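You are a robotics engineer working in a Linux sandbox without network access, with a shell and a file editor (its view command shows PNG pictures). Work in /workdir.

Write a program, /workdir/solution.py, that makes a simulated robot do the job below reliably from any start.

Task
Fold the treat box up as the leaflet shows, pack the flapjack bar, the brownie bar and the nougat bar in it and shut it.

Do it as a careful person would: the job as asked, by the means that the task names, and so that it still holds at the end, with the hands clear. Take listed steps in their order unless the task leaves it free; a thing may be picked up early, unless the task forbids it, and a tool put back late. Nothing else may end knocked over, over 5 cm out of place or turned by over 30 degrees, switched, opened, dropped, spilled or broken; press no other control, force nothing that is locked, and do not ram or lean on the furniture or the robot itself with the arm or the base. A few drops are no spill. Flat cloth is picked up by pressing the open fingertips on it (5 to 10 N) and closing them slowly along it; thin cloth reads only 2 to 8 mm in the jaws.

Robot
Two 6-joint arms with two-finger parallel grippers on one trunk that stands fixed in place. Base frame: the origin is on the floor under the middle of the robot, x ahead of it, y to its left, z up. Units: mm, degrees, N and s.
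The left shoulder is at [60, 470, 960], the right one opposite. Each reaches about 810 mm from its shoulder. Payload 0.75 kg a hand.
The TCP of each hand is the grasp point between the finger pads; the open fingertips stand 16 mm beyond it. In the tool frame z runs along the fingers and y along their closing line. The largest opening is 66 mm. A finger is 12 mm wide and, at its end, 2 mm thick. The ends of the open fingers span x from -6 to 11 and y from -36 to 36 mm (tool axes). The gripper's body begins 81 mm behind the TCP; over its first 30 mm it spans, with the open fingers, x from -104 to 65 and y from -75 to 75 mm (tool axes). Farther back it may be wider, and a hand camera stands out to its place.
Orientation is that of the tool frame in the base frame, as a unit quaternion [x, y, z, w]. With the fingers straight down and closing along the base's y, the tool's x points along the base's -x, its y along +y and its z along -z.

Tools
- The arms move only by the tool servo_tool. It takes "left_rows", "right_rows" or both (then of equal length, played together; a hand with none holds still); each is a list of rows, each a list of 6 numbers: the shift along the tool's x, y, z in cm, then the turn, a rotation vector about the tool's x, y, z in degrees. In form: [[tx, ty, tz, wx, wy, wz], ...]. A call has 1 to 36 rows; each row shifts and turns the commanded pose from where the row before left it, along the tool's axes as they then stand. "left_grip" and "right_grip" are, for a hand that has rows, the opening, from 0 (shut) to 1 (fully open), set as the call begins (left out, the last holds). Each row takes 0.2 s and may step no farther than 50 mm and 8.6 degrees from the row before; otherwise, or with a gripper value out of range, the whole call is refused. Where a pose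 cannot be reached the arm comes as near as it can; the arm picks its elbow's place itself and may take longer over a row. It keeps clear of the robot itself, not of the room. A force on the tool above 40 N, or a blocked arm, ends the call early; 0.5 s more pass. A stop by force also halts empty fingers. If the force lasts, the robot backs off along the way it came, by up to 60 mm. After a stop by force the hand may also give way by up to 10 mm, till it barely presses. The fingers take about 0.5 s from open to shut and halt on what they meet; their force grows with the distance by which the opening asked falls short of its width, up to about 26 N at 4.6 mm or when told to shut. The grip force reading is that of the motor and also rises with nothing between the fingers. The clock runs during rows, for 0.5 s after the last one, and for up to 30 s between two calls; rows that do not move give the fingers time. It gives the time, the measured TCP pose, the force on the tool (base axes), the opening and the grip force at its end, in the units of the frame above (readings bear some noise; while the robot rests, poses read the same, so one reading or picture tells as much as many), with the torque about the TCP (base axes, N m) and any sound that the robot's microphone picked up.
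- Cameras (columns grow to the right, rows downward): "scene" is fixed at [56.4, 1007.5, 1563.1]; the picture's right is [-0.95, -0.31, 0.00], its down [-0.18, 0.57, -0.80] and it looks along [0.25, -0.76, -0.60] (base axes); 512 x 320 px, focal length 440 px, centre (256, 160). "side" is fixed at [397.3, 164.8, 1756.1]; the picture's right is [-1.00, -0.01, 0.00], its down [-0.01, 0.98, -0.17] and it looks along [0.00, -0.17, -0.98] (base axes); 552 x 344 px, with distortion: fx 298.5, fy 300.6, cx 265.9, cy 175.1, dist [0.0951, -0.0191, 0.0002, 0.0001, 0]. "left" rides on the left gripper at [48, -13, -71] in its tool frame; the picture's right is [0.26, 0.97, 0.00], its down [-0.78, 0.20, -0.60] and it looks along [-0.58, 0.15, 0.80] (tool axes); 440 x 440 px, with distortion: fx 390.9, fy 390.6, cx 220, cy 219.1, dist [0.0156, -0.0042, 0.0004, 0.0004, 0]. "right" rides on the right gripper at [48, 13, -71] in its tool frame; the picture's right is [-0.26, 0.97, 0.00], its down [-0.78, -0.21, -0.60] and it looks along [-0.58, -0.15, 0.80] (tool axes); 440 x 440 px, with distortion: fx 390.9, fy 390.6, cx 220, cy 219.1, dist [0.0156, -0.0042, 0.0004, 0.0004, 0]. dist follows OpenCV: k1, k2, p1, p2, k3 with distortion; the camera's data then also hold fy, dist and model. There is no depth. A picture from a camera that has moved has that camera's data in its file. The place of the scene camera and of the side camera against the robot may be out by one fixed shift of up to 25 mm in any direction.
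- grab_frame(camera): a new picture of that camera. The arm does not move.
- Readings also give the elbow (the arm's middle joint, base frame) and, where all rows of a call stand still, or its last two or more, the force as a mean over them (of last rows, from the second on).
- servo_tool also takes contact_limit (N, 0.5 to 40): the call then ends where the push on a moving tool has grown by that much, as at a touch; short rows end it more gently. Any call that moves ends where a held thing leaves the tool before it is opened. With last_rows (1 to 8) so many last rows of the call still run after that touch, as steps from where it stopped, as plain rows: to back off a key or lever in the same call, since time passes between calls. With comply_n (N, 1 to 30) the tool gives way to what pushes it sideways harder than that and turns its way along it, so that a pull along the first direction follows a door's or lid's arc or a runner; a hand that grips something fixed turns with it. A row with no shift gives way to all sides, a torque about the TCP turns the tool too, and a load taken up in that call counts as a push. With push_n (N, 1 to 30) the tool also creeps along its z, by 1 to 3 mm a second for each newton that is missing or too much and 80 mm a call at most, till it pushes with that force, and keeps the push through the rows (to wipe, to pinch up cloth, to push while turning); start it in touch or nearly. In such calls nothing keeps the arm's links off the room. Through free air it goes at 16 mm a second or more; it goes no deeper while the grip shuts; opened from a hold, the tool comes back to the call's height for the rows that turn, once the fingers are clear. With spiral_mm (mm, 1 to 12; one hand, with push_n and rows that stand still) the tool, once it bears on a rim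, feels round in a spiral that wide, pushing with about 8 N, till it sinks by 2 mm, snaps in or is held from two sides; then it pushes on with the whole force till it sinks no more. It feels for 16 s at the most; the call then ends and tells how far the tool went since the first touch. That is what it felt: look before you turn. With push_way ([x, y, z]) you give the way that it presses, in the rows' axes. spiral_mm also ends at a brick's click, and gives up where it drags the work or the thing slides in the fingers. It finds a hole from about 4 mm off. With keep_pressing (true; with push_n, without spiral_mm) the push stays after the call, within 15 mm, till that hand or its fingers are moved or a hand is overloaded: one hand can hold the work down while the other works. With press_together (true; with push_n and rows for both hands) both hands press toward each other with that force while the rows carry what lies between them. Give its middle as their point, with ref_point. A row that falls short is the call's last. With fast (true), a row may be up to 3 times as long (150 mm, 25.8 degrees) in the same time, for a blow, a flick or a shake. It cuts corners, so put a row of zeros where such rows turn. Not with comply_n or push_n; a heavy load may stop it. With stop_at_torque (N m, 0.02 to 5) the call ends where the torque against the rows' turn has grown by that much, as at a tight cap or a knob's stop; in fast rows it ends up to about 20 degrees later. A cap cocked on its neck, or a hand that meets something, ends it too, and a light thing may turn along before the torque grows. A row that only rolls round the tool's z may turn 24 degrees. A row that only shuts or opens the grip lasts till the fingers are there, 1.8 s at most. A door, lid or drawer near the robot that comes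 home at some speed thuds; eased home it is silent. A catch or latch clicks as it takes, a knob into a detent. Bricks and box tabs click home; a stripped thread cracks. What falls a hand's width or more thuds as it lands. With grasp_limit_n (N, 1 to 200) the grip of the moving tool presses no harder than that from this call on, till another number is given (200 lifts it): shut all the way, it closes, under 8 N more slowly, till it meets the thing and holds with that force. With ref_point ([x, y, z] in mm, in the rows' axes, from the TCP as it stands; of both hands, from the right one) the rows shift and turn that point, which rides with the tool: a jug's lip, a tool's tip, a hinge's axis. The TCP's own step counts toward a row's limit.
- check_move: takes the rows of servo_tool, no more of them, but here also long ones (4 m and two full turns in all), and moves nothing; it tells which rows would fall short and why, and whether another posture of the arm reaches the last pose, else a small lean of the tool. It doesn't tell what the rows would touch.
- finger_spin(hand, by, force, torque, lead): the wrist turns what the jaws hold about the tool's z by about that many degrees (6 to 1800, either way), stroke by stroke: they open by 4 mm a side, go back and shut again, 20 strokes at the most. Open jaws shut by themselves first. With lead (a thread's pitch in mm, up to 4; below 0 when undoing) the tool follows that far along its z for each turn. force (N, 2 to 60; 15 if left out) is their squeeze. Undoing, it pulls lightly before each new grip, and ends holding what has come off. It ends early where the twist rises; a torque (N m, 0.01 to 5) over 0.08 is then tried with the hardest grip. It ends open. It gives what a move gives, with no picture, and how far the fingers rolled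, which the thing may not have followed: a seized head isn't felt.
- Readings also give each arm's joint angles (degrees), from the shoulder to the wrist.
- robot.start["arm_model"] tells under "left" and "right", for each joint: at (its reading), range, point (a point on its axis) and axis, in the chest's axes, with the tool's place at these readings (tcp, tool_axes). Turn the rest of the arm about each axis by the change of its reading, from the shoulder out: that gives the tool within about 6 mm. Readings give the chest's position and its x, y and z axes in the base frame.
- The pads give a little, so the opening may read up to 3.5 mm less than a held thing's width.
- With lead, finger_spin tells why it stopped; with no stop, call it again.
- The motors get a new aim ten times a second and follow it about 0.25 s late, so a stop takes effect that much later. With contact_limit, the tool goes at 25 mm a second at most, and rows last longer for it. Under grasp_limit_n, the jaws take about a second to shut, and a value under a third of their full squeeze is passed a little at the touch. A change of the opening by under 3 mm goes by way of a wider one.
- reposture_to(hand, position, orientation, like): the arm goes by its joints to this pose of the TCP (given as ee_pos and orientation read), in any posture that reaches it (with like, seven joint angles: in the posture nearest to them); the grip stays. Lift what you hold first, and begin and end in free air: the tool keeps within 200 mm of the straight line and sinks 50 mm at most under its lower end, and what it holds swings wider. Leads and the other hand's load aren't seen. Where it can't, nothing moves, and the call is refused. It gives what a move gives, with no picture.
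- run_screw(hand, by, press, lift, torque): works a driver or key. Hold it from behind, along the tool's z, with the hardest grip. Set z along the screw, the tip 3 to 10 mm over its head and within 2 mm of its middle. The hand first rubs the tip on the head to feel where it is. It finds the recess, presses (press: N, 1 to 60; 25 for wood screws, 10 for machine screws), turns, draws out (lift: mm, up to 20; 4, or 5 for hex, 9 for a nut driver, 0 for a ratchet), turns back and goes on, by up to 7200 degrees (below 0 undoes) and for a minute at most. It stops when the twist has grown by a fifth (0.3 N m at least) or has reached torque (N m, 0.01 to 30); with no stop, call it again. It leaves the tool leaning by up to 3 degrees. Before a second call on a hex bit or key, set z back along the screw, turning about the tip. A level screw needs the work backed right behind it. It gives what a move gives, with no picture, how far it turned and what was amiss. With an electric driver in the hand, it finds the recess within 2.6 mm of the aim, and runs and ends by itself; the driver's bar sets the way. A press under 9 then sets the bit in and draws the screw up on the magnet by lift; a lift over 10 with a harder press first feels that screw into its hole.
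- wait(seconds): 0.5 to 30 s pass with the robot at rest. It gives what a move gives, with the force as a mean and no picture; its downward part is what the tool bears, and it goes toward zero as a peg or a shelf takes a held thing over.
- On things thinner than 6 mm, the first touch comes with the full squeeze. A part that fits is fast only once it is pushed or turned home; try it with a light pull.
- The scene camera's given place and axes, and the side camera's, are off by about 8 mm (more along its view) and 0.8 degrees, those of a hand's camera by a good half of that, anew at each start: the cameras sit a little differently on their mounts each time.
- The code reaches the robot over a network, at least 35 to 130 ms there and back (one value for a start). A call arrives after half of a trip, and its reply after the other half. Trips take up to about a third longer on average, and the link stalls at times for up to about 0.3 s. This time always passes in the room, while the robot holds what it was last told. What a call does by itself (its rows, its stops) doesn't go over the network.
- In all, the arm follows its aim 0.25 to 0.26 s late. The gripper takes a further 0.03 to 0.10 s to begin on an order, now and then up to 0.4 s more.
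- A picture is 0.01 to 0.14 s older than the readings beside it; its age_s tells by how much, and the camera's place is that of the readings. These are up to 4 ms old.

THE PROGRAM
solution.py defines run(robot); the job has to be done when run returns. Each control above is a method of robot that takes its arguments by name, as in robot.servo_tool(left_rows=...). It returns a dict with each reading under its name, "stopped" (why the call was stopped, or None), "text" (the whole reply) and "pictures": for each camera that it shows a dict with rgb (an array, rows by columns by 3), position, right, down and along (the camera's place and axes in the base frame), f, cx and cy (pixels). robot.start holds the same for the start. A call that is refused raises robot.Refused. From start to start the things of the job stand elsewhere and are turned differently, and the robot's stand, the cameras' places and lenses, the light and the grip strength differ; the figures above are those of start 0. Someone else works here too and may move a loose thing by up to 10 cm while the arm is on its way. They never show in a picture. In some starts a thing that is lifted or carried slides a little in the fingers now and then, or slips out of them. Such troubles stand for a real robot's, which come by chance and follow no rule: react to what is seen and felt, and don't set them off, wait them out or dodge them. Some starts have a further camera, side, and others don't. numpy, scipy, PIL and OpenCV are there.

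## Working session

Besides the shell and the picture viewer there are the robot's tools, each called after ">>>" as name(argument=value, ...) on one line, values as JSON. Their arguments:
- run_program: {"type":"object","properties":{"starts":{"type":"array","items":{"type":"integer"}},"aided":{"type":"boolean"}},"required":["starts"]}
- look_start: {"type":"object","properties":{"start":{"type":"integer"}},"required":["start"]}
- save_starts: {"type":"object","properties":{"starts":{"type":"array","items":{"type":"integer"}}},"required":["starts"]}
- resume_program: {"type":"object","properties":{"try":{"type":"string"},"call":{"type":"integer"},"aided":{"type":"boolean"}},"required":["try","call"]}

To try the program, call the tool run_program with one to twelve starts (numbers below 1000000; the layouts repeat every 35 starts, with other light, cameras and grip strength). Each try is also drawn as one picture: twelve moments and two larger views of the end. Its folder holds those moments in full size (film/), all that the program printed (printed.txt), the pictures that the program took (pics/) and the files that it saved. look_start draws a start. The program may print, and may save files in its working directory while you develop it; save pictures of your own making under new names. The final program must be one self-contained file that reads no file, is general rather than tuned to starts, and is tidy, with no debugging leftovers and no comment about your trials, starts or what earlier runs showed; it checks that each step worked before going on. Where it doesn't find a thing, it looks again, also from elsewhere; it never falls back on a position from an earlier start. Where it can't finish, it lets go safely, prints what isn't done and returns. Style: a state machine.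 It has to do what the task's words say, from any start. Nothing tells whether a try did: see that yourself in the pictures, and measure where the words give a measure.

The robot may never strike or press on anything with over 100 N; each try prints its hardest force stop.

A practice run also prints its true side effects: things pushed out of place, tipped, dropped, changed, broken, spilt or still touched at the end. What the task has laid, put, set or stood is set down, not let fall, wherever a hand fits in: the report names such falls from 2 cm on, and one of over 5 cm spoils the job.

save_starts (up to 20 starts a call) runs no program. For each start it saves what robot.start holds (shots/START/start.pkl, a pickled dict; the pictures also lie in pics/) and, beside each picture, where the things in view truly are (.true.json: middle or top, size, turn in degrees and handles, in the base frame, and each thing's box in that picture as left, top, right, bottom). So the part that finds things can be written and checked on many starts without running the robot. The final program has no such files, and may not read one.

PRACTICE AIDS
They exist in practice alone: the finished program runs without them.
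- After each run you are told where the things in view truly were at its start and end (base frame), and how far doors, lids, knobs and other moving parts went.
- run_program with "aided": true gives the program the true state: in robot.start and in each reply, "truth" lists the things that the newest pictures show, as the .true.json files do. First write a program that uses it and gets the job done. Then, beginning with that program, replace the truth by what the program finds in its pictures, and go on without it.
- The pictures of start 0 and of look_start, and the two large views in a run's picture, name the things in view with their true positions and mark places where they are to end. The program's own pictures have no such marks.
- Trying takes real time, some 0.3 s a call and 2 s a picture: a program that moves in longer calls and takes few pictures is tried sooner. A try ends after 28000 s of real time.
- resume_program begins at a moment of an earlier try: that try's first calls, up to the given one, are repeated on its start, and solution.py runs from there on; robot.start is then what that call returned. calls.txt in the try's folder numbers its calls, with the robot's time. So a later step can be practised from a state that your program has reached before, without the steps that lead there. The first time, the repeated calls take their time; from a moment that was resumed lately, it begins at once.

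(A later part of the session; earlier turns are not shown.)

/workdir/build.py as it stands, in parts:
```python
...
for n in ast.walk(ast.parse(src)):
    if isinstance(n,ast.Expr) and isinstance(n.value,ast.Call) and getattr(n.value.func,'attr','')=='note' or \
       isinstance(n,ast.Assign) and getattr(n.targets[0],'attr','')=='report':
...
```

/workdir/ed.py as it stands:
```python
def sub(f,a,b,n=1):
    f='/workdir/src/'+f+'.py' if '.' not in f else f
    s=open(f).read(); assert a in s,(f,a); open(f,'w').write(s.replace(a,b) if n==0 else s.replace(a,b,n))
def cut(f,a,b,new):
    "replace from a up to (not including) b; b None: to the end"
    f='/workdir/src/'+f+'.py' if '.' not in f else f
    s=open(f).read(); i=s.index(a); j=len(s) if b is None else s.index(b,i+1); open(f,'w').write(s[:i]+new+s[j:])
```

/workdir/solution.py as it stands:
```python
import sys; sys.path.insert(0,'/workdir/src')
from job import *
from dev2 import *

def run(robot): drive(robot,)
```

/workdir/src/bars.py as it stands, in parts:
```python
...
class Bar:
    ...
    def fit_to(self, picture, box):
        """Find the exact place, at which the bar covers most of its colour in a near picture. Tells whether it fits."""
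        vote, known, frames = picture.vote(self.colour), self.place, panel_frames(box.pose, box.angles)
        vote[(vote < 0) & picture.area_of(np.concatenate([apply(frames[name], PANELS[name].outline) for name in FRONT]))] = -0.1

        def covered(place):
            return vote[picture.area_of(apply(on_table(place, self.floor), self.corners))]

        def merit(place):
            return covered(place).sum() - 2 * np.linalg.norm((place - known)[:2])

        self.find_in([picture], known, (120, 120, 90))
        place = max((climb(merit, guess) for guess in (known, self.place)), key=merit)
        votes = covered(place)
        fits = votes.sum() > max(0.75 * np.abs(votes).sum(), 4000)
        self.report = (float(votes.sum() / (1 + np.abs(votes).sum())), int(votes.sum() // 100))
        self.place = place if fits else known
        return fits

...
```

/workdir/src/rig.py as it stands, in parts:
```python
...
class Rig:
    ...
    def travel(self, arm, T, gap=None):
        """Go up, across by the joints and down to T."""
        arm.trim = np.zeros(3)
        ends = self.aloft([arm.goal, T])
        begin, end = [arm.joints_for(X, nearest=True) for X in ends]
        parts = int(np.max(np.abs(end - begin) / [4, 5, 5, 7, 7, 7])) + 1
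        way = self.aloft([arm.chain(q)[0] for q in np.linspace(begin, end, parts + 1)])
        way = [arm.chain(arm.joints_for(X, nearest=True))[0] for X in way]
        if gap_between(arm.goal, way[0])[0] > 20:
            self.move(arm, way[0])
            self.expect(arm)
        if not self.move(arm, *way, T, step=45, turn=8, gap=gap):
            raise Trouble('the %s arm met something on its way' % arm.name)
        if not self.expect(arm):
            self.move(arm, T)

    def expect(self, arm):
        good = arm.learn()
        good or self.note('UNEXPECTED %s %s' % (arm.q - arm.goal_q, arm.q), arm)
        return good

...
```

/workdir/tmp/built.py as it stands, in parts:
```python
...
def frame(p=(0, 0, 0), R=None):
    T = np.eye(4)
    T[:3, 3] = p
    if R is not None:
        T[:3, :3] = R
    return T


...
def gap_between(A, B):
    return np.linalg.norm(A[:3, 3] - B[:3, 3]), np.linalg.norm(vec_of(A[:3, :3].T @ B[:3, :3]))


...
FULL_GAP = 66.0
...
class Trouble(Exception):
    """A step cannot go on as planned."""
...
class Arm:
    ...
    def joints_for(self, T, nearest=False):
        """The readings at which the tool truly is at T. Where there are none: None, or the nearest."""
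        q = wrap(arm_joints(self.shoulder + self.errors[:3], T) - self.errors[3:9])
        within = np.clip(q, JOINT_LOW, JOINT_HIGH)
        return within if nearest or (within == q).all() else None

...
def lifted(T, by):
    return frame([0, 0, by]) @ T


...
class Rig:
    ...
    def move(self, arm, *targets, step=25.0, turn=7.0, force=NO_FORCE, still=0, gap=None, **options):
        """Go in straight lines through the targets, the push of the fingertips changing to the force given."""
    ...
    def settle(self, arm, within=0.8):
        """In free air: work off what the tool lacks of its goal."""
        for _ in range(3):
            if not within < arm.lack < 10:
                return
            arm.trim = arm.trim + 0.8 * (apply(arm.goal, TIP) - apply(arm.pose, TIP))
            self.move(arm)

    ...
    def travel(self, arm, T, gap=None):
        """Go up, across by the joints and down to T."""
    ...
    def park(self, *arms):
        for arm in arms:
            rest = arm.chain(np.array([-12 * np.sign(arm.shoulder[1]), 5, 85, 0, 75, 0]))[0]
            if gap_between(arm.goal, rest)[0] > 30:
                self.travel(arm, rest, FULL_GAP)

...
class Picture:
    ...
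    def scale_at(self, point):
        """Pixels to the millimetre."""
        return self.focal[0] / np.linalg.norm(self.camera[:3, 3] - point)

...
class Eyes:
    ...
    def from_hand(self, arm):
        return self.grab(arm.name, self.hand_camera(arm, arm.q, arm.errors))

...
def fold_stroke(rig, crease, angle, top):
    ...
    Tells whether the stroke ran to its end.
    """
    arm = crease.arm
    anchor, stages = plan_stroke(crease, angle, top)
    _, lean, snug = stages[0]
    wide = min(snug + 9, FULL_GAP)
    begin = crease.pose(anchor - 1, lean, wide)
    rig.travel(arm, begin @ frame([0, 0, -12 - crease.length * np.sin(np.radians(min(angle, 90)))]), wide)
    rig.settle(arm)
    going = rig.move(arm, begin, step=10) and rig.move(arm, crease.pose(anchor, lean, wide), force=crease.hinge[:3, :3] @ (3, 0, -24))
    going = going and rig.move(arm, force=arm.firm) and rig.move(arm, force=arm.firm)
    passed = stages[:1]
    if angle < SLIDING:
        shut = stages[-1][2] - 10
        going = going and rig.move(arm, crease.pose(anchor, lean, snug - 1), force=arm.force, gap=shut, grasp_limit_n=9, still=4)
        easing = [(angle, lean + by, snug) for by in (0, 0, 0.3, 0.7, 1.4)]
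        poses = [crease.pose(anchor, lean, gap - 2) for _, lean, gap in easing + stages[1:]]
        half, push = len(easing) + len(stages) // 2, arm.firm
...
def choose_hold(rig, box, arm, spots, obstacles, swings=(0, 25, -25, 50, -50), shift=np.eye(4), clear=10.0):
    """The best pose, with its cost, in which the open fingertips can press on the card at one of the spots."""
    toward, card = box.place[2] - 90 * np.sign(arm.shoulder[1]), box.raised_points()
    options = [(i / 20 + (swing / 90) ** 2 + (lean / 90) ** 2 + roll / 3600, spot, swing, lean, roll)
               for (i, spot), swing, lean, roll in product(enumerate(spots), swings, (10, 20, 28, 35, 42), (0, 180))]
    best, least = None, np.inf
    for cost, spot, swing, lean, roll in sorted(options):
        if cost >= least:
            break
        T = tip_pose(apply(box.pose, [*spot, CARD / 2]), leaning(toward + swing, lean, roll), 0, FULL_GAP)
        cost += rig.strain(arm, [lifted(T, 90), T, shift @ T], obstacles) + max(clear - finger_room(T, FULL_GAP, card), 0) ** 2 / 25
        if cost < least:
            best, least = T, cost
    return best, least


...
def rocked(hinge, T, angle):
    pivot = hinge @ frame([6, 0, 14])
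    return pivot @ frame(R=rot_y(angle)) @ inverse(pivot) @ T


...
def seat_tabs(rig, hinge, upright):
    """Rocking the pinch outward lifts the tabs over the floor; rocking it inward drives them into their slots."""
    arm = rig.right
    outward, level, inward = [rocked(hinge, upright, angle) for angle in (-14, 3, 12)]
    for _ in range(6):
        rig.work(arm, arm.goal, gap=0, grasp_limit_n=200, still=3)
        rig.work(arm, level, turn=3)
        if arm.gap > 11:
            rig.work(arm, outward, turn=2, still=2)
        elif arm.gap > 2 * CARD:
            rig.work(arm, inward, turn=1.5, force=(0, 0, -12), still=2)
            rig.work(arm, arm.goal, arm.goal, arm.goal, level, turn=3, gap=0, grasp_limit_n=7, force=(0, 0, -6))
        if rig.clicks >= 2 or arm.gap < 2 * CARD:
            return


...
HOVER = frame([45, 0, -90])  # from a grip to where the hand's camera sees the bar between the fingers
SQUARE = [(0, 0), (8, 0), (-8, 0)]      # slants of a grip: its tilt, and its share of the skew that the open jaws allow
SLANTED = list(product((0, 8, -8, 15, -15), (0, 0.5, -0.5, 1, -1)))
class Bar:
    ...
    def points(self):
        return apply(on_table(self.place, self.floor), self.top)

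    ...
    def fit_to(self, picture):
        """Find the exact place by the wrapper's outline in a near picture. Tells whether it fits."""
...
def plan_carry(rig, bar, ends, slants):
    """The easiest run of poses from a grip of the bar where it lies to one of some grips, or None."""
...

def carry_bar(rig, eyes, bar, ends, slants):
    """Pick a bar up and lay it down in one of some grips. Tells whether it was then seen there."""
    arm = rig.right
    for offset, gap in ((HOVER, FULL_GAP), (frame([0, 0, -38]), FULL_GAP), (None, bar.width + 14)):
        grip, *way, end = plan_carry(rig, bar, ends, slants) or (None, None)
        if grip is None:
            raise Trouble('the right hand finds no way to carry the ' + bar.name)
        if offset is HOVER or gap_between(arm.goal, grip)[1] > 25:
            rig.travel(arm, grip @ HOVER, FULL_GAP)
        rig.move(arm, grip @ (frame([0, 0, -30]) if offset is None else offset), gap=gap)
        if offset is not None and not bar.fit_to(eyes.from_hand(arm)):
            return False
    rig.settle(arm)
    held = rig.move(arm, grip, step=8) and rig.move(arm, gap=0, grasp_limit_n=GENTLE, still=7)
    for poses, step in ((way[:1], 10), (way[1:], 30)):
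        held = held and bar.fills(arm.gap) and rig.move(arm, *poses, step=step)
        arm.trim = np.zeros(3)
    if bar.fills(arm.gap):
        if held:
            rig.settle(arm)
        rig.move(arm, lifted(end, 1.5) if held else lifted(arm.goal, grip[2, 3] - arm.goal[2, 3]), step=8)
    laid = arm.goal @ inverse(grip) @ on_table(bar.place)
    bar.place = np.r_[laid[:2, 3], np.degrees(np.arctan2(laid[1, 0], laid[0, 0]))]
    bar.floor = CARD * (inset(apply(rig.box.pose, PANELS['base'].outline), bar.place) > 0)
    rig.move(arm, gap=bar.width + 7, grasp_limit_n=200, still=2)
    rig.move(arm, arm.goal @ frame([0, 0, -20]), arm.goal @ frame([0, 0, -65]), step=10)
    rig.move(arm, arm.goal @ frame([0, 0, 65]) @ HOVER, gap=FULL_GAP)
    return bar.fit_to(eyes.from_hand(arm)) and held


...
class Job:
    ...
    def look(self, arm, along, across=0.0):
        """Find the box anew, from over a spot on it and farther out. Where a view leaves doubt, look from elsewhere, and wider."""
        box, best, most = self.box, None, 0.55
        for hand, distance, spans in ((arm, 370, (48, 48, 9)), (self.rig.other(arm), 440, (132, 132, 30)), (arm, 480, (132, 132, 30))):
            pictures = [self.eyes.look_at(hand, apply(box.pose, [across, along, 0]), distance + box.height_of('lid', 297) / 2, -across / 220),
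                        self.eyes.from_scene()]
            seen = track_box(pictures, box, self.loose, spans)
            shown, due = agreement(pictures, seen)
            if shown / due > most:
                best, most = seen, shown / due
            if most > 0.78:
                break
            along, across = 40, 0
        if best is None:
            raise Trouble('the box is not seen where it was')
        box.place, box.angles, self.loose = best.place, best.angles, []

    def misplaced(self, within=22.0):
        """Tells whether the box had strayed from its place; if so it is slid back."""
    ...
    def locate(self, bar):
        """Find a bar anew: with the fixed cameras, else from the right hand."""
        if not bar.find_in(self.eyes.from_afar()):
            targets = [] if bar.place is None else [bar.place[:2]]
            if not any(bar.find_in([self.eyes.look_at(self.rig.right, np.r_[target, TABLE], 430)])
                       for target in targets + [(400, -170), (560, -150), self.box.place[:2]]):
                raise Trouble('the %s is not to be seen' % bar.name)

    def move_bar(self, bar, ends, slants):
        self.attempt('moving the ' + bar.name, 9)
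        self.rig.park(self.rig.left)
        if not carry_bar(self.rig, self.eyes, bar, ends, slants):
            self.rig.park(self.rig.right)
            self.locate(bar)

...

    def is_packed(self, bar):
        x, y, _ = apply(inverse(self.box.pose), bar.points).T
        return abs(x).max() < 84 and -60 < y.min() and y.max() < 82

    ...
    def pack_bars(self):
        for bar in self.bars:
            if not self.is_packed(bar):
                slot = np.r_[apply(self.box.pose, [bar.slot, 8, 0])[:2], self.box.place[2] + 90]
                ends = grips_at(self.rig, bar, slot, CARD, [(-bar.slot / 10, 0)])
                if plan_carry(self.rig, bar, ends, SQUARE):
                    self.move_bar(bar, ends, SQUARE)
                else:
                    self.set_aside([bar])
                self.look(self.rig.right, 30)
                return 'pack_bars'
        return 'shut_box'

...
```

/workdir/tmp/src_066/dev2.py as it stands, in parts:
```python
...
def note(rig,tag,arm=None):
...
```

```bash
cd /workdir && cat > e8.py <<'E'
from ed import *
cut('bars',"def carry_bar(","    rig.settle(arm)\n    held =",'''def hover_over(rig, eyes, bar, ends, slants):
    """Come down over a bar, looking again till it lies where it was last seen. Gives the poses that carry it, or None."""
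    arm, steady = rig.right, False
    for offset in [HOVER] + 5 * [CLOSE]:
        poses, last_seen = plan_carry(rig, bar, ends, slants), bar.place
        if poses is None:
            raise Trouble('the right hand finds no way to carry the ' + bar.name)
        if offset is HOVER or gap_between(arm.goal, poses[0])[1] > 25:
            rig.travel(arm, poses[0] @ HOVER, FULL_GAP)
        elif steady:
            return poses
        rig.move(arm, poses[0] @ offset)
        if not bar.fit_to(eyes.from_hand(arm), rig.box):
            rig.note(('bar', bar, 'unseen'))
            break
        rig.note(('bar', bar, 'aim'))
        steady = offset is CLOSE and np.hypot(*(bar.place - last_seen)[:2]) < 8
    return None


def carry_bar(rig, eyes, bar, poses):
    """Pick a bar up and lay it down. Tells whether it stayed in the jaws and was then seen in its new place."""
    arm, (grip, *way, end) = rig.right, poses
    rig.move(arm, grip @ frame([0, 0, -30]), gap=bar.width + 14)
''')
sub('bars',"SQUARE = [","CLOSE = frame([0, 0, -38])\nSQUARE = [")
sub('bars',"fits = votes.sum() > max(0.75 * np.abs(votes).sum(), 4000)","fits = votes.sum() > max(0.75 * np.abs(votes).sum(), 700 * picture.scale_at(self.points.mean(0)) ** 2)")
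sub('job',"""        if not carry_bar(self.rig, self.eyes, bar, ends, slants):
""","""        poses = hover_over(self.rig, self.eyes, bar, ends, slants)
        if poses is None or not carry_bar(self.rig, self.eyes, bar, poses):
""")
sub('job',"                best, most = seen, shown / due\n","                best, most, view = seen, shown / due, pictures[0]\n")
sub('job',"        box, best, most = self.box, None, 0.55\n","        box, best, most, view = self.box, None, 0.55, None\n")
sub('job',"        box.place, box.angles, self.loose = best.place, best.angles, []\n","""        box.place, box.angles, self.loose = best.place, best.angles, []
        return view
""")
sub('job','''Where a view leaves doubt, look from elsewhere, and wider."""''','''Gives the hand's picture.

        Where a view leaves doubt, it looks from elsewhere and searches wider.
        """''')
sub('job',"""                self.look(self.rig.right, 30)
                return 'pack_bars'
""","""                self.check_tray()
                return 'pack_bars'
""")
sub('job',"    def is_packed(",'''    def check_tray(self):
        """See where in the box the bars lie."""
        view = self.look(self.rig.right, 30)
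        for bar in self.bars:
            if bar.floor and not bar.fit_to(view, self.box):
                self.rig.park(*self.rig.arms)
                self.locate(bar)
            bar.floor and self.rig.note(('bar', bar, 'moved'))

    def is_packed(''')
sub('build.py',"isinstance(n,ast.Expr) and isinstance(n.value,ast.Call) and getattr(n.value.func,'attr','')=='note'","isinstance(n,ast.Expr) and '.note(' in ast.unparse(n)")
sub('rig',"""        if not self.expect(arm):
            self.move(arm, T)""","""        if not self.expect(arm):
            self.move(arm, way[-1], T)""")
sub('ears',"[lifted(T, 90), T, shift @ T]","[lifted(T, 90), T, shift @ T, lifted(shift @ T, 90)]")
sub('front',"""    outward, level, inward = [rocked(hinge, upright, angle) for angle in (-14, 3, 12)]
""","""    most = max([8] + [angle for angle in (10, 12) if arm.joints_for(rocked(hinge, upright, angle)) is not None])
    outward, level, inward = [rocked(hinge, upright, angle) for angle in (-14, 3, most)]
""")
E
python3 e8.py && python3 build.py tmp/built.py; for s in 24 26 29; do echo == $s; grep -A200 "close_front" runs/066_start$s/out.txt | sed '/fold_lid_edges/,$d' | grep -E "pinched|level|inward|released|LOOK|click|dragged" | sed -E 's/  */ /g; s/ (L|R|LF|RF)=[-0-9/]+//g' | cut -c1-110; done
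```

```text
unused: ['anchor_now', 'lean_now', 'squeeze']
twice: set()
tmp/built.py 1998 lines, longest 155
== 24
436 dragged [390, 72] 0 F=-0 T=0 I=0
443 LOOK [394 70 0] [ 0.6 -0.7 0.1] F=0/2 T=0/-1 I=0/-1 0.94
472 pinched e [-2. 8.7 1.4] g 25.5/2 F [-2 -2 3] [391, 73] 0 F=89 T=97 I=57
474 level e [-2.1 6.5 1.8] g 19.9/31 F [ -9 -11 2] [391, 72] 0 F=89 T=93 I=67
477 level e [-1.7 1.1 1.6] g 8.4/23 F [-12 -15 3] [391, 72] 0 F=90 T=72 I=108
 !! 478 ['heard: click, click']
478 inward e [-1.3 0.4 2.2] g 10.8/30 F [-11 -17 3] [392, 72] 0 tilt1 F=90 T=80 I=101
482 front released e [ 1.1 -0.9 -1.7] g 29.4/0 F [-1 0 -4] [390, 74] 0 F=90 T=79 I=100
486 LOOK [394 74 0] [0.8 0.9 0.1] F=90/89 T=79/74 I=100/73 0.89
== 26
373 dragged [396, 78] 0 F=0 T=0 I=-0
380 LOOK [399 74 0] [-0.5 -0.7 0. ] F=0/-1 T=0/3 I=0/-3 0.94
411 pinched e [-5.9 9. 0.6] g 20.5/9 F [ 7 15 0] [398, 82] 1 F=89 T=93 I=67
413 level e [-6.9 3.1 2.5] g 8.4/32 F [-6 -6 3] [397, 81] 1 F=90 T=70 I=110
 !! 414 ['heard: click, click']
414 inward e [-6.4 1.6 1.5] g 11.2/33 F [-10 -14 13] [397, 81] 1 F=90 T=80 I=101
418 front released e [ 0.8 -4.1 -0.7] g 29.4/0 F [ 0 1 -4] [395, 83] 1 F=90 T=79 I=100
422 LOOK [398 79 0] [-0.5 -0.4 0. ] F=90/90 T=79/-5 I=100/67 0.79
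== 29
462 pinched e [-0.5 7.1 1.9] g 22.5/6 F [-2 -5 4] [387, 70] 1 F=90 T=98 I=59
464 level e [-0.6 5.9 2.1] g 21.4/19 F [-5 -6 2] [387, 70] 1 F=89 T=97 I=61
467 level e [-0.9 4.4 6.4] g 19.0/19 F [ -8 -10 6] [387, 70] 1 F=89 T=94 I=65
470 level e [-0.3 3.9 7.6] g 18.3/17 F [ -7 -10 9] [387, 70] 1 F=89 T=92 I=68
473 level e [0.3 3.7 6.5] g 18.1/17 F [ -6 -11 7] [387, 70] 1 F=89 T=89 I=73
476 level e [0.7 3.5 6.6] g 16.7/21 F [ -8 -10 7] [387, 70] 1 F=89 T=83 I=82
479 level e [1.2 1.3 4.6] g 11.3/18 F [ -7 -11 6] [388, 70] 1 F=90 T=69 I=106
483 front released e [ 2.8 1.7 -0.2] g 32.8/0 F [-1 0 -4] [387, 71] 1 F=90 T=70 I=108
487 LOOK [387 72 1] [0.8 0.1 0. ] F=90/90 T=70/-12 I=108/66 0.85
498 pinched e [-0.3 2.4 1.3] g 15.8/10 F [ -5 -10 5] [387, 71] 1 F=89 T=78 I=91
500 level e [-0.3 -0.2 1.1] g 9.7/17 F [ -9 -13 5] [387, 71] 1 F=90 T=69 I=110
501 inward e [ 0. -2.8 -0.5] g 11.8/21 F [ -7 -14 14] [387, 71] 1 F=90 T=72 I=108
504 level e [ 0.1 -0.9 -1.6] g 8.7/21 F [ 4 8 -5] [387, 71] 1 F=90 T=76 I=105
 !! 505 ['heard: click, click']
505 inward e [ 0.2 -3. -3.3] g 11.8/21 F [ -7 -13 11] [387, 71] 1 F=90 T=79 I=101
509 front released e [-0.1 -1.6 -1.3] g 29.4/0 F [ 0 1 -4] [386, 72] 1 F=90 T=79 I=100
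515 LOOK [387 73 1] [0.8 0.1 0. ] F=90/88 T=79/88 I=100/60 0.90
```

>>> run_program(starts=[35,37,39,40,45,46,47,49,22,63,66,67], aided=true)

```text
start 35: the program ran to its end; ended at 3022 s after 1266 calls; force stops 0; side effects: none; picture: runs/068_start35/film.png
truly, at the start (base frame, mm): treat box middle [395.0, 78.0, 742.0], turned -17.0 degrees; flapjack bar middle [302.0, -172.0, 750.0], turned -92.0 degrees; treat box inside top [395.0, 79.0, 743.0], turned -17.0 degrees; brownie bar middle [437.0, -185.0, 750.0], turned 74.0 degrees; nougat bar middle [547.0, -144.0, 749.0], turned -97.0 degrees; treat box left side middle [279.0, 112.0, 742.0], turned to -0.0 degrees (shut 90.0, open 0.0); treat box inner wall middle [347.0, -80.0, 742.0], turned to 0.0 degrees (shut 90.0, open 0.0); treat box left back ear middle [311.0, 218.0, 742.0], turned to -0.0 degrees (shut 90.0, open 0.0); treat box back wall middle [427.0, 184.0, 742.0], turned to -0.1 degrees (shut 90.0, open 0.0); treat box right front ear middle [478.0, -65.0, 742.0], turned to 0.0 degrees (shut 90.0, open 0.0); treat box wall top middle [355.0, -55.0, 742.0], turned to 0.0 degrees (shut 90.0, open 0.0); treat box left front ear middle [247.0, 5.0, 742.0], turned to 0.0 degrees (shut 90.0, open 0.0); treat box front wall middle [363.0, -28.0, 742.0], turned to 0.0 degrees (shut 90.0, open 0.0); treat box right side middle [510.0, 43.0, 742.0], turned to -0.0 degrees (shut 90.0, open 0.0); treat box left lid wing middle [352.0, 320.0, 741.0], turned to 0.0 degrees (shut 90.0, open 0.0); treat box lid middle [457.0, 285.0, 741.0], turned to 0.1 degrees (shut 90.0, open 0.0)
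truly, at the end (base frame, mm): treat box middle [458.0, 61.0, 741.0], turned 10.0 degrees; flapjack bar middle [336.0, 25.0, 761.0], turned -86.0 degrees; treat box inside top [458.0, 63.0, 743.0], turned 10.0 degrees; brownie bar middle [437.0, -185.0, 750.0], turned 74.0 degrees; nougat bar middle [547.0, -144.0, 749.0], turned -97.0 degrees; treat box lid flap middle [415.0, 311.0, 888.0], turned to 55.7 degrees (shut 90.0, open 0.0); treat box right lid wing middle [517.0, 255.0, 837.0], turned to 94.2 degrees (shut 90.0, open 0.0); treat box lid middle [426.0, 248.0, 820.0], turned to -0.8 degrees (shut 90.0, open 0.0); treat box left lid wing middle [339.0, 225.0, 836.0], turned to 98.6 degrees (shut 90.0, open 0.0); thumb screw middle [465.0, 565.0, 763.0], turned 90.0 degrees; thumb screw middle [525.0, 565.0, 763.0], turned 90.0 degrees; treat box right back ear middle [515.0, 156.0, 769.0], turned to 88.4 degrees (shut 90.0, open 0.0); treat box back wall middle [440.0, 165.0, 756.0], turned to 37.7 degrees (shut 90.0, open 0.0); box leaflet middle [705.0, 149.0, 873.0], turned -92.0 degrees; treat box left back ear middle [371.0, 131.0, 770.0], turned to 88.7 degrees (shut 90.0, open 0.0); parts pad middle [465.0, 640.0, 750.0], turned -90.0 degrees
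truly, parts that move: treat box left side turns from 90 (shut) to 0 (open) degrees: -0 at the start, -0 to 146.2 on the way, 79.5 at the end; treat box inner wall turns from 90 (shut) to 0 (open) degrees: 0 at the start, -1.1 to 68.2 on the way, 31.7 at the end; treat box left back ear turns from 90 (shut) to 0 (open) degrees: -0 at the start, -21 to 152 on the way, 88.7 at the end; treat box back wall turns from 90 (shut) to 0 (open) degrees: -0.1 at the start, -0.3 to 91.5 on the way, 37.7 at the end; treat box right front ear turns from 90 (shut) to 0 (open) degrees: 0 at the start, -19.3 to 169.3 on the way, 97.7 at the end; treat box wall top turns from 90 (shut) to 0 (open) degrees: 0 at the start, 0 to 89.7 on the way, 50.6 at the end; treat box left front ear turns from 90 (shut) to 0 (open) degrees: 0 at the start, -21 to 169.3 on the way, 97.7 at the end; treat box front wall turns from 90 (shut) to 0 (open) degrees: 0 at the start, 0 to 120.8 on the way, 56.7 at the end
In pack_bars: the box is not seen where it was.
In recover: the box is not seen where it was.
In recover: the box is not seen where it was.
In recover: the box is not seen where it was.
In recover: the box is not seen where it was.
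In recover: the box is not seen where it was.
In recover: the box is not seen where it was.
In recover: the box is not seen where it was.
In recover: the box is not seen where it was.
In recover: the box is not seen where it was.
In recover: the box is not seen where it was.
In recover: the box is not seen where it was.
In recover: the box is not seen where it was.
In recover: the box is not seen where it was.
In recover: the box is not seen where it was.
Giving up on the job after many troubles. Not done: pack bars, shut box.

start 37: the program ran to its end; ended at 1951 s after 916 calls; force stops 1, the hardest at 40 N; side effects: none; picture: runs/068_start37/film.png
truly, at the start (base frame, mm): treat box middle [476.0, 96.0, 741.0], turned 5.0 degrees; flapjack bar middle [307.0, -146.0, 750.0], turned 97.0 degrees; treat box inside top [476.0, 97.0, 743.0], turned 5.0 degrees; brownie bar middle [466.0, -139.0, 752.0], turned 83.0 degrees; nougat bar middle [565.0, -124.0, 751.0], turned 110.0 degrees; treat box left side middle [355.0, 86.0, 741.0], turned to -0.0 degrees (shut 90.0, open 0.0); treat box left back ear middle [346.0, 195.0, 741.0], turned to 0.0 degrees (shut 90.0, open 0.0); treat box back wall middle [466.0, 206.0, 741.0], turned to -0.0 degrees (shut 90.0, open 0.0); treat box left front ear middle [365.0, -26.0, 742.0], turned to -0.0 degrees (shut 90.0, open 0.0); treat box front wall middle [485.0, -15.0, 742.0], turned to 0.0 degrees (shut 90.0, open 0.0); treat box wall top middle [487.0, -42.0, 742.0], turned to -0.0 degrees (shut 90.0, open 0.0); treat box right side middle [596.0, 106.0, 741.0], turned to 0.0 degrees (shut 90.0, open 0.0); treat box left lid wing middle [347.0, 305.0, 741.0], turned to 0.0 degrees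 (shut 90.0, open 0.0); treat box lid middle [458.0, 311.0, 741.0], turned to 0.0 degrees (shut 90.0, open 0.0); treat box inner wall middle [489.0, -69.0, 741.0], turned to -0.0 degrees (shut 90.0, open 0.0); treat box right back ear middle [587.0, 215.0, 741.0], turned to 0.0 degrees (shut 90.0, open 0.0)
truly, at the end (base frame, mm): treat box middle [402.0, 21.0, 741.0], turned -1.0 degrees; flapjack bar middle [344.0, 26.0, 753.0], turned 89.0 degrees; treat box inside top [402.0, 23.0, 743.0], turned -1.0 degrees; brownie bar middle [404.0, 25.0, 753.0], turned 90.0 degrees; nougat bar middle [462.0, 24.0, 752.0], turned 90.0 degrees; thumb screw middle [465.0, 565.0, 763.0], turned 90.0 degrees; thumb screw middle [525.0, 565.0, 763.0], turned 90.0 degrees; treat box right back ear middle [472.0, 104.0, 766.0], turned to 89.4 degrees (shut 90.0, open 0.0); parts pad middle [465.0, 640.0, 750.0], turned -90.0 degrees; treat box back wall middle [402.0, 108.0, 766.0], turned to 87.5 degrees (shut 90.0, open 0.0); camera cover middle [493.0, 670.0, 755.0], turned -90.0 degrees; treat box wall top middle [401.0, -63.0, 790.0], turned to 90.3 degrees (shut 90.0, open 0.0); face plate middle [390.0, 670.0, 761.0], turned -90.0 degrees; treat box left back ear middle [333.0, 105.0, 766.0], turned to 89.4 degrees (shut 90.0, open 0.0); treat box right front ear middle [468.0, -63.0, 766.0], turned to 89.6 degrees (shut 90.0, open 0.0); treat box front wall middle [401.0, -66.0, 766.0], turned to 89.4 degrees (shut 90.0, open 0.0)
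truly, parts that move: treat box left side turns from 90 (shut) to 0 (open) degrees: -0 at the start, -0 to 143.5 on the way, 89.6 at the end; treat box left back ear turns from 90 (shut) to 0 (open) degrees: 0 at the start, -21.6 to 150.5 on the way, 89.4 at the end; treat box back wall turns from 90 (shut) to 0 (open) degrees: -0 at the start, -0.3 to 90.5 on the way, 87.5 at the end; treat box left front ear turns from 90 (shut) to 0 (open) degrees: -0 at the start, -21.6 to 143 on the way, 89.6 at the end; treat box front wall turns from 90 (shut) to 0 (open) degrees: 0 at the start, -0.1 to 91 on the way, 89.4 at the end; treat box wall top turns from 90 (shut) to 0 (open) degrees: -0 at the start, -0 to 97.9 on the way, 90.3 at the end; treat box right side turns from 90 (shut) to 0 (open) degrees: 0 at the start, 0 to 143.8 on the way, 89.6 at the end; treat box left lid wing turns from 90 (shut) to 0 (open) degrees: 0 at the start, 0 to 165.8 on the way, 97 at the end

start 39: the program ran to its end; ended at 2029 s after 955 calls; force stops 0; side effects: none; picture: runs/068_start39/film.png
truly, at the start (base frame, mm): treat box middle [401.0, 48.0, 741.0], turned 4.0 degrees; flapjack bar middle [337.0, -173.0, 752.0], turned 42.0 degrees; treat box inside top [401.0, 50.0, 743.0], turned 4.0 degrees; brownie bar middle [468.0, -188.0, 752.0], turned 67.0 degrees; nougat bar middle [657.0, -158.0, 749.0], turned 159.0 degrees; treat box left back ear middle [273.0, 150.0, 741.0], turned to 0.0 degrees (shut 90.0, open 0.0); treat box back wall middle [394.0, 159.0, 741.0], turned to 0.0 degrees (shut 90.0, open 0.0); treat box left side middle [280.0, 40.0, 741.0], turned to 0.0 degrees (shut 90.0, open 0.0); treat box inner wall middle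 [412.0, -116.0, 741.0], turned to -0.0 degrees (shut 90.0, open 0.0); treat box wall top middle [410.0, -90.0, 742.0], turned to -0.0 degrees (shut 90.0, open 0.0); treat box left lid wing middle [276.0, 260.0, 741.0], turned to 0.0 degrees (shut 90.0, open 0.0); treat box front wall middle [408.0, -62.0, 742.0], turned to 0.0 degrees (shut 90.0, open 0.0); treat box lid middle [386.0, 264.0, 741.0], turned to 0.0 degrees (shut 90.0, open 0.0); treat box left front ear middle [288.0, -72.0, 741.0], turned to -0.0 degrees (shut 90.0, open 0.0); treat box right back ear middle [514.0, 166.0, 741.0], turned to 0.0 degrees (shut 90.0, open 0.0); treat box right side middle [521.0, 56.0, 741.0], turned to -0.0 degrees (shut 90.0, open 0.0)
truly, at the end (base frame, mm): treat box middle [403.0, 24.0, 741.0], turned 0.0 degrees; flapjack bar middle [346.0, 33.0, 753.0], turned 89.0 degrees; treat box inside top [403.0, 25.0, 743.0], turned 0.0 degrees; brownie bar middle [404.0, 29.0, 753.0], turned 90.0 degrees; nougat bar middle [462.0, 28.0, 752.0], turned -91.0 degrees; treat box right back ear middle [472.0, 107.0, 766.0], turned to 89.4 degrees (shut 90.0, open 0.0); treat box back wall middle [403.0, 111.0, 766.0], turned to 88.1 degrees (shut 90.0, open 0.0); parts pad middle [465.0, 640.0, 750.0], turned -90.0 degrees; box leaflet middle [738.0, 119.0, 873.0], turned -96.0 degrees; camera cover middle [493.0, 670.0, 755.0], turned -90.0 degrees; treat box wall top middle [403.0, -60.0, 789.0], turned to 90.6 degrees (shut 90.0, open 0.0); treat box left back ear middle [333.0, 107.0, 766.0], turned to 89.4 degrees (shut 90.0, open 0.0); treat box right front ear middle [470.0, -60.0, 766.0], turned to 89.6 degrees (shut 90.0, open 0.0); treat box front wall middle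 [403.0, -63.0, 766.0], turned to 89.4 degrees (shut 90.0, open 0.0); treat box inner wall middle [403.0, -56.0, 766.0], turned to 88.6 degrees (shut 90.0, open 0.0)
truly, parts that move: treat box left back ear turns from 90 (shut) to 0 (open) degrees: 0 at the start, -14.3 to 149.1 on the way, 89.4 at the end; treat box back wall turns from 90 (shut) to 0 (open) degrees: 0 at the start, -0.4 to 90.6 on the way, 88.1 at the end; treat box left side turns from 90 (shut) to 0 (open) degrees: 0 at the start, 0 to 141.4 on the way, 89.6 at the end; treat box inner wall turns from 90 (shut) to 0 (open) degrees: -0 at the start, -0 to 109.6 on the way, 88.6 at the end; treat box wall top turns from 90 (shut) to 0 (open) degrees: -0 at the start, -0 to 98.3 on the way, 90.6 at the end; treat box left lid wing turns from 90 (shut) to 0 (open) degrees: 0 at the start, 0 to 165 on the way, 92.7 at the end; treat box front wall turns from 90 (shut) to 0 (open) degrees: 0 at the start, -0.1 to 90.6 on the way, 89.4 at the end; treat box lid turns from 90 (shut) to 0 (open) degrees: 0 at the start, -0.6 to 94.2 on the way, 94.2 at the end

start 40: the program ran to its end; ended at 2052 s after 966 calls; force stops 1, the hardest at 40 N; side effects: none; picture: runs/068_start40/film.png
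truly, at the start (base frame, mm): treat box middle [397.0, 81.0, 741.0], turned 25.0 degrees; flapjack bar middle [319.0, -250.0, 750.0], turned -113.0 degrees; treat box inside top [397.0, 82.0, 743.0], turned 25.0 degrees; brownie bar middle [427.0, -321.0, 750.0], turned 6.0 degrees; nougat bar middle [548.0, -175.0, 749.0], turned -38.0 degrees; treat box left side middle [289.0, 29.0, 741.0], turned to 0.0 degrees (shut 90.0, open 0.0); treat box back wall middle [350.0, 181.0, 741.0], turned to -0.0 degrees (shut 90.0, open 0.0); treat box left back ear middle [241.0, 128.0, 741.0], turned to 0.0 degrees (shut 90.0, open 0.0); treat box front wall middle [445.0, -19.0, 741.0], turned to -0.0 degrees (shut 90.0, open 0.0); treat box left front ear middle [337.0, -73.0, 741.0], turned to -0.0 degrees (shut 90.0, open 0.0); treat box wall top middle [457.0, -44.0, 741.0], turned to -0.0 degrees (shut 90.0, open 0.0); treat box right side middle [506.0, 133.0, 741.0], turned to 0.0 degrees (shut 90.0, open 0.0); treat box inner wall middle [468.0, -68.0, 741.0], turned to -0.0 degrees (shut 90.0, open 0.0); treat box right back ear middle [459.0, 232.0, 741.0], turned to 0.0 degrees (shut 90.0, open 0.0); treat box lid middle [304.0, 276.0, 741.0], turned to -0.0 degrees (shut 90.0, open 0.0); treat box right front ear middle [555.0, 31.0, 741.0], turned to -0.0 degrees (shut 90.0, open 0.0)
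truly, at the end (base frame, mm): treat box middle [405.0, 12.0, 741.0], turned 1.0 degrees; flapjack bar middle [348.0, 21.0, 753.0], turned -89.0 degrees; treat box inside top [405.0, 14.0, 743.0], turned 1.0 degrees; brownie bar middle [407.0, 17.0, 753.0], turned -89.0 degrees; nougat bar middle [465.0, 20.0, 752.0], turned 91.0 degrees; thumb screw middle [465.0, 465.0, 763.0], turned 90.0 degrees; thumb screw middle [525.0, 465.0, 763.0], turned 90.0 degrees; parts pad middle [465.0, 540.0, 750.0], turned -90.0 degrees; camera cover middle [493.0, 570.0, 755.0], turned -90.0 degrees; face plate middle [390.0, 570.0, 761.0], turned -90.0 degrees; treat box right back ear middle [474.0, 97.0, 766.0], turned to 89.4 degrees (shut 90.0, open 0.0); treat box back wall middle [404.0, 100.0, 766.0], turned to 87.5 degrees (shut 90.0, open 0.0); treat box wall top middle [407.0, -71.0, 790.0], turned to 90.1 degrees (shut 90.0, open 0.0); treat box front wall middle [407.0, -74.0, 766.0], turned to 89.4 degrees (shut 90.0, open 0.0); light switch rocker middle [886.0, -486.0, 1193.0], turned to 7.0 degrees (shut -7.0, open 7.0); treat box inner wall middle [407.0, -67.0, 766.0], turned to 89.1 degrees (shut 90.0, open 0.0)
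truly, parts that move: treat box left side turns from 90 (shut) to 0 (open) degrees: 0 at the start, 0 to 140.4 on the way, 89.6 at the end; treat box back wall turns from 90 (shut) to 0 (open) degrees: -0 at the start, -0.4 to 90.5 on the way, 87.5 at the end; treat box left back ear turns from 90 (shut) to 0 (open) degrees: 0 at the start, -12.4 to 152.4 on the way, 89.4 at the end; treat box front wall turns from 90 (shut) to 0 (open) degrees: -0 at the start, -0.1 to 91.2 on the way, 89.4 at the end; treat box left front ear turns from 90 (shut) to 0 (open) degrees: -0 at the start, -12.3 to 144.8 on the way, 89.6 at the end; treat box wall top turns from 90 (shut) to 0 (open) degrees: -0 at the start, -0 to 97.3 on the way, 90.1 at the end; treat box right side turns from 90 (shut) to 0 (open) degrees: 0 at the start, 0 to 142.5 on the way, 89.6 at the end; treat box inner wall turns from 90 (shut) to 0 (open) degrees: -0 at the start, -0.2 to 106.8 on the way, 89.1 at the end

start 45: the program ran to its end; ended at 2244 s after 1041 calls; force stops 0; side effects: none; picture: runs/068_start45/film.png
truly, at the start (base frame, mm): treat box middle [430.0, 15.0, 741.0], turned -11.0 degrees; flapjack bar middle [433.0, -239.0, 750.0], turned -38.0 degrees; treat box inside top [431.0, 17.0, 743.0], turned -11.0 degrees; brownie bar middle [566.0, -161.0, 752.0], turned -169.0 degrees; nougat bar middle [668.0, -121.0, 749.0], turned -77.0 degrees; treat box inner wall middle [398.0, -147.0, 741.0], turned to -0.0 degrees (shut 90.0, open 0.0); treat box wall top middle [404.0, -121.0, 741.0], turned to -0.0 degrees (shut 90.0, open 0.0); treat box left side middle [312.0, 38.0, 741.0], turned to 0.0 degrees (shut 90.0, open 0.0); treat box right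 front ear middle [527.0, -119.0, 741.0], turned to -0.0 degrees (shut 90.0, open 0.0); treat box front wall middle [409.0, -94.0, 741.0], turned to -0.0 degrees (shut 90.0, open 0.0); treat box left back ear middle [333.0, 146.0, 741.0], turned to 0.0 degrees (shut 90.0, open 0.0); treat box left front ear middle [290.0, -72.0, 741.0], turned to -0.0 degrees (shut 90.0, open 0.0); treat box back wall middle [452.0, 124.0, 741.0], turned to -0.0 degrees (shut 90.0, open 0.0); treat box left lid wing middle [364.0, 252.0, 741.0], turned to 0.0 degrees (shut 90.0, open 0.0); treat box right side middle [549.0, -8.0, 741.0], turned to -0.0 degrees (shut 90.0, open 0.0); treat box lid middle [472.0, 227.0, 741.0], turned to 0.0 degrees (shut 90.0, open 0.0)
truly, at the end (base frame, mm): treat box middle [407.0, 20.0, 741.0], turned 1.0 degrees; flapjack bar middle [349.0, 26.0, 753.0], turned -89.0 degrees; treat box inside top [407.0, 22.0, 743.0], turned 1.0 degrees; brownie bar middle [410.0, 24.0, 753.0], turned -88.0 degrees; nougat bar middle [467.0, 25.0, 752.0], turned -89.0 degrees; thumb screw middle [575.0, 515.0, 763.0], turned 90.0 degrees; parts pad middle [515.0, 590.0, 750.0], turned -90.0 degrees; face plate middle [440.0, 620.0, 761.0], turned -90.0 degrees; camera cover middle [543.0, 620.0, 755.0], turned -90.0 degrees; treat box right back ear middle [475.0, 105.0, 766.0], turned to 90.0 degrees (shut 90.0, open 0.0); treat box back wall middle [405.0, 108.0, 766.0], turned to 87.8 degrees (shut 90.0, open 0.0); treat box wall top middle [409.0, -63.0, 789.0], turned to 91.2 degrees (shut 90.0, open 0.0); treat box left back ear middle [336.0, 102.0, 766.0], turned to 89.4 degrees (shut 90.0, open 0.0); treat box front wall middle [409.0, -67.0, 766.0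], turned to 89.4 degrees (shut 90.0, open 0.0); treat box inner wall middle [409.0, -59.0, 766.0], turned to 88.0 degrees (shut 90.0, open 0.0); treat box lid flap middle [409.0, -55.0, 763.0], turned to 85.3 degrees (shut 90.0, open 0.0)
truly, parts that move: treat box inner wall turns from 90 (shut) to 0 (open) degrees: -0 at the start, -0.3 to 109.2 on the way, 88 at the end; treat box wall top turns from 90 (shut) to 0 (open) degrees: -0 at the start, -0 to 97.5 on the way, 91.2 at the end; treat box left side turns from 90 (shut) to 0 (open) degrees: 0 at the start, 0 to 144.3 on the way, 89.6 at the end; treat box right front ear turns from 90 (shut) to 0 (open) degrees: -0 at the start, -15.8 to 151.6 on the way, 89.6 at the end; treat box front wall turns from 90 (shut) to 0 (open) degrees: -0 at the start, -0.1 to 90.8 on the way, 89.4 at the end; treat box left back ear turns from 90 (shut) to 0 (open) degrees: 0 at the start, -22.8 to 148.3 on the way, 89.4 at the end; treat box left front ear turns from 90 (shut) to 0 (open) degrees: -0 at the start, -22.9 to 146.4 on the way, 89.6 at the end; treat box back wall turns from 90 (shut) to 0 (open) degrees: -0 at the start, -0.2 to 90.5 on the way, 87.8 at the end

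start 46: the program ran to its end; ended at 1883 s after 886 calls; force stops 2, the hardest at 40 N; side effects: none; picture: runs/068_start46/film.png
truly, at the start (base frame, mm): treat box middle [295.0, 109.0, 742.0], turned 7.0 degrees; flapjack bar middle [484.0, -106.0, 750.0], turned -42.0 degrees; treat box inside top [295.0, 111.0, 743.0], turned 7.0 degrees; brownie bar middle [459.0, -222.0, 750.0], turned -167.0 degrees; nougat bar middle [335.0, -168.0, 749.0], turned 178.0 degrees; treat box right side middle [415.0, 125.0, 742.0], turned to -0.0 degrees (shut 90.0, open 0.0); treat box front wall middle [310.0, -1.0, 742.0], turned to 0.0 degrees (shut 90.0, open 0.0); treat box right front ear middle [429.0, 13.0, 742.0], turned to 0.0 degrees (shut 90.0, open 0.0); treat box wall top middle [313.0, -28.0, 742.0], turned to 0.0 degrees (shut 90.0, open 0.0); treat box back wall middle [281.0, 219.0, 742.0], turned to -0.1 degrees (shut 90.0, open 0.0); treat box right back ear middle [400.0, 234.0, 742.0], turned to -0.0 degrees (shut 90.0, open 0.0); treat box inner wall middle [317.0, -54.0, 742.0], turned to 0.0 degrees (shut 90.0, open 0.0); treat box left side middle [176.0, 94.0, 742.0], turned to -0.0 degrees (shut 90.0, open 0.0); treat box left front ear middle [190.0, -18.0, 742.0], turned to 0.0 degrees (shut 90.0, open 0.0); treat box left back ear middle [162.0, 203.0, 742.0], turned to -0.0 degrees (shut 90.0, open 0.0); treat box lid middle [267.0, 324.0, 741.0], turned to 0.1 degrees (shut 90.0, open 0.0)
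truly, at the end (base frame, mm): treat box middle [409.0, 22.0, 741.0], turned 1.0 degrees; flapjack bar middle [352.0, 27.0, 753.0], turned -89.0 degrees; treat box inside top [409.0, 24.0, 743.0], turned 1.0 degrees; brownie bar middle [412.0, 27.0, 753.0], turned -88.0 degrees; nougat bar middle [467.0, 29.0, 752.0], turned 91.0 degrees; thumb screw middle [425.0, 515.0, 763.0], turned 90.0 degrees; thumb screw middle [365.0, 515.0, 763.0], turned 90.0 degrees; treat box right back ear middle [477.0, 107.0, 766.0], turned to 89.5 degrees (shut 90.0, open 0.0); parts pad middle [365.0, 590.0, 750.0], turned -90.0 degrees; camera cover middle [393.0, 620.0, 755.0], turned -90.0 degrees; box leaflet middle [672.0, 102.0, 873.0], turned -91.0 degrees; treat box back wall middle [408.0, 109.0, 766.0], turned to 88.3 degrees (shut 90.0, open 0.0); treat box wall top middle [411.0, -61.0, 790.0], turned to 90.2 degrees (shut 90.0, open 0.0); treat box right front ear middle [478.0, -60.0, 766.0], turned to 89.6 degrees (shut 90.0, open 0.0); treat box front wall middle [411.0, -65.0, 766.0], turned to 89.4 degrees (shut 90.0, open 0.0); treat box inner wall middle [411.0, -58.0, 766.0], turned to 88.9 degrees (shut 90.0, open 0.0)
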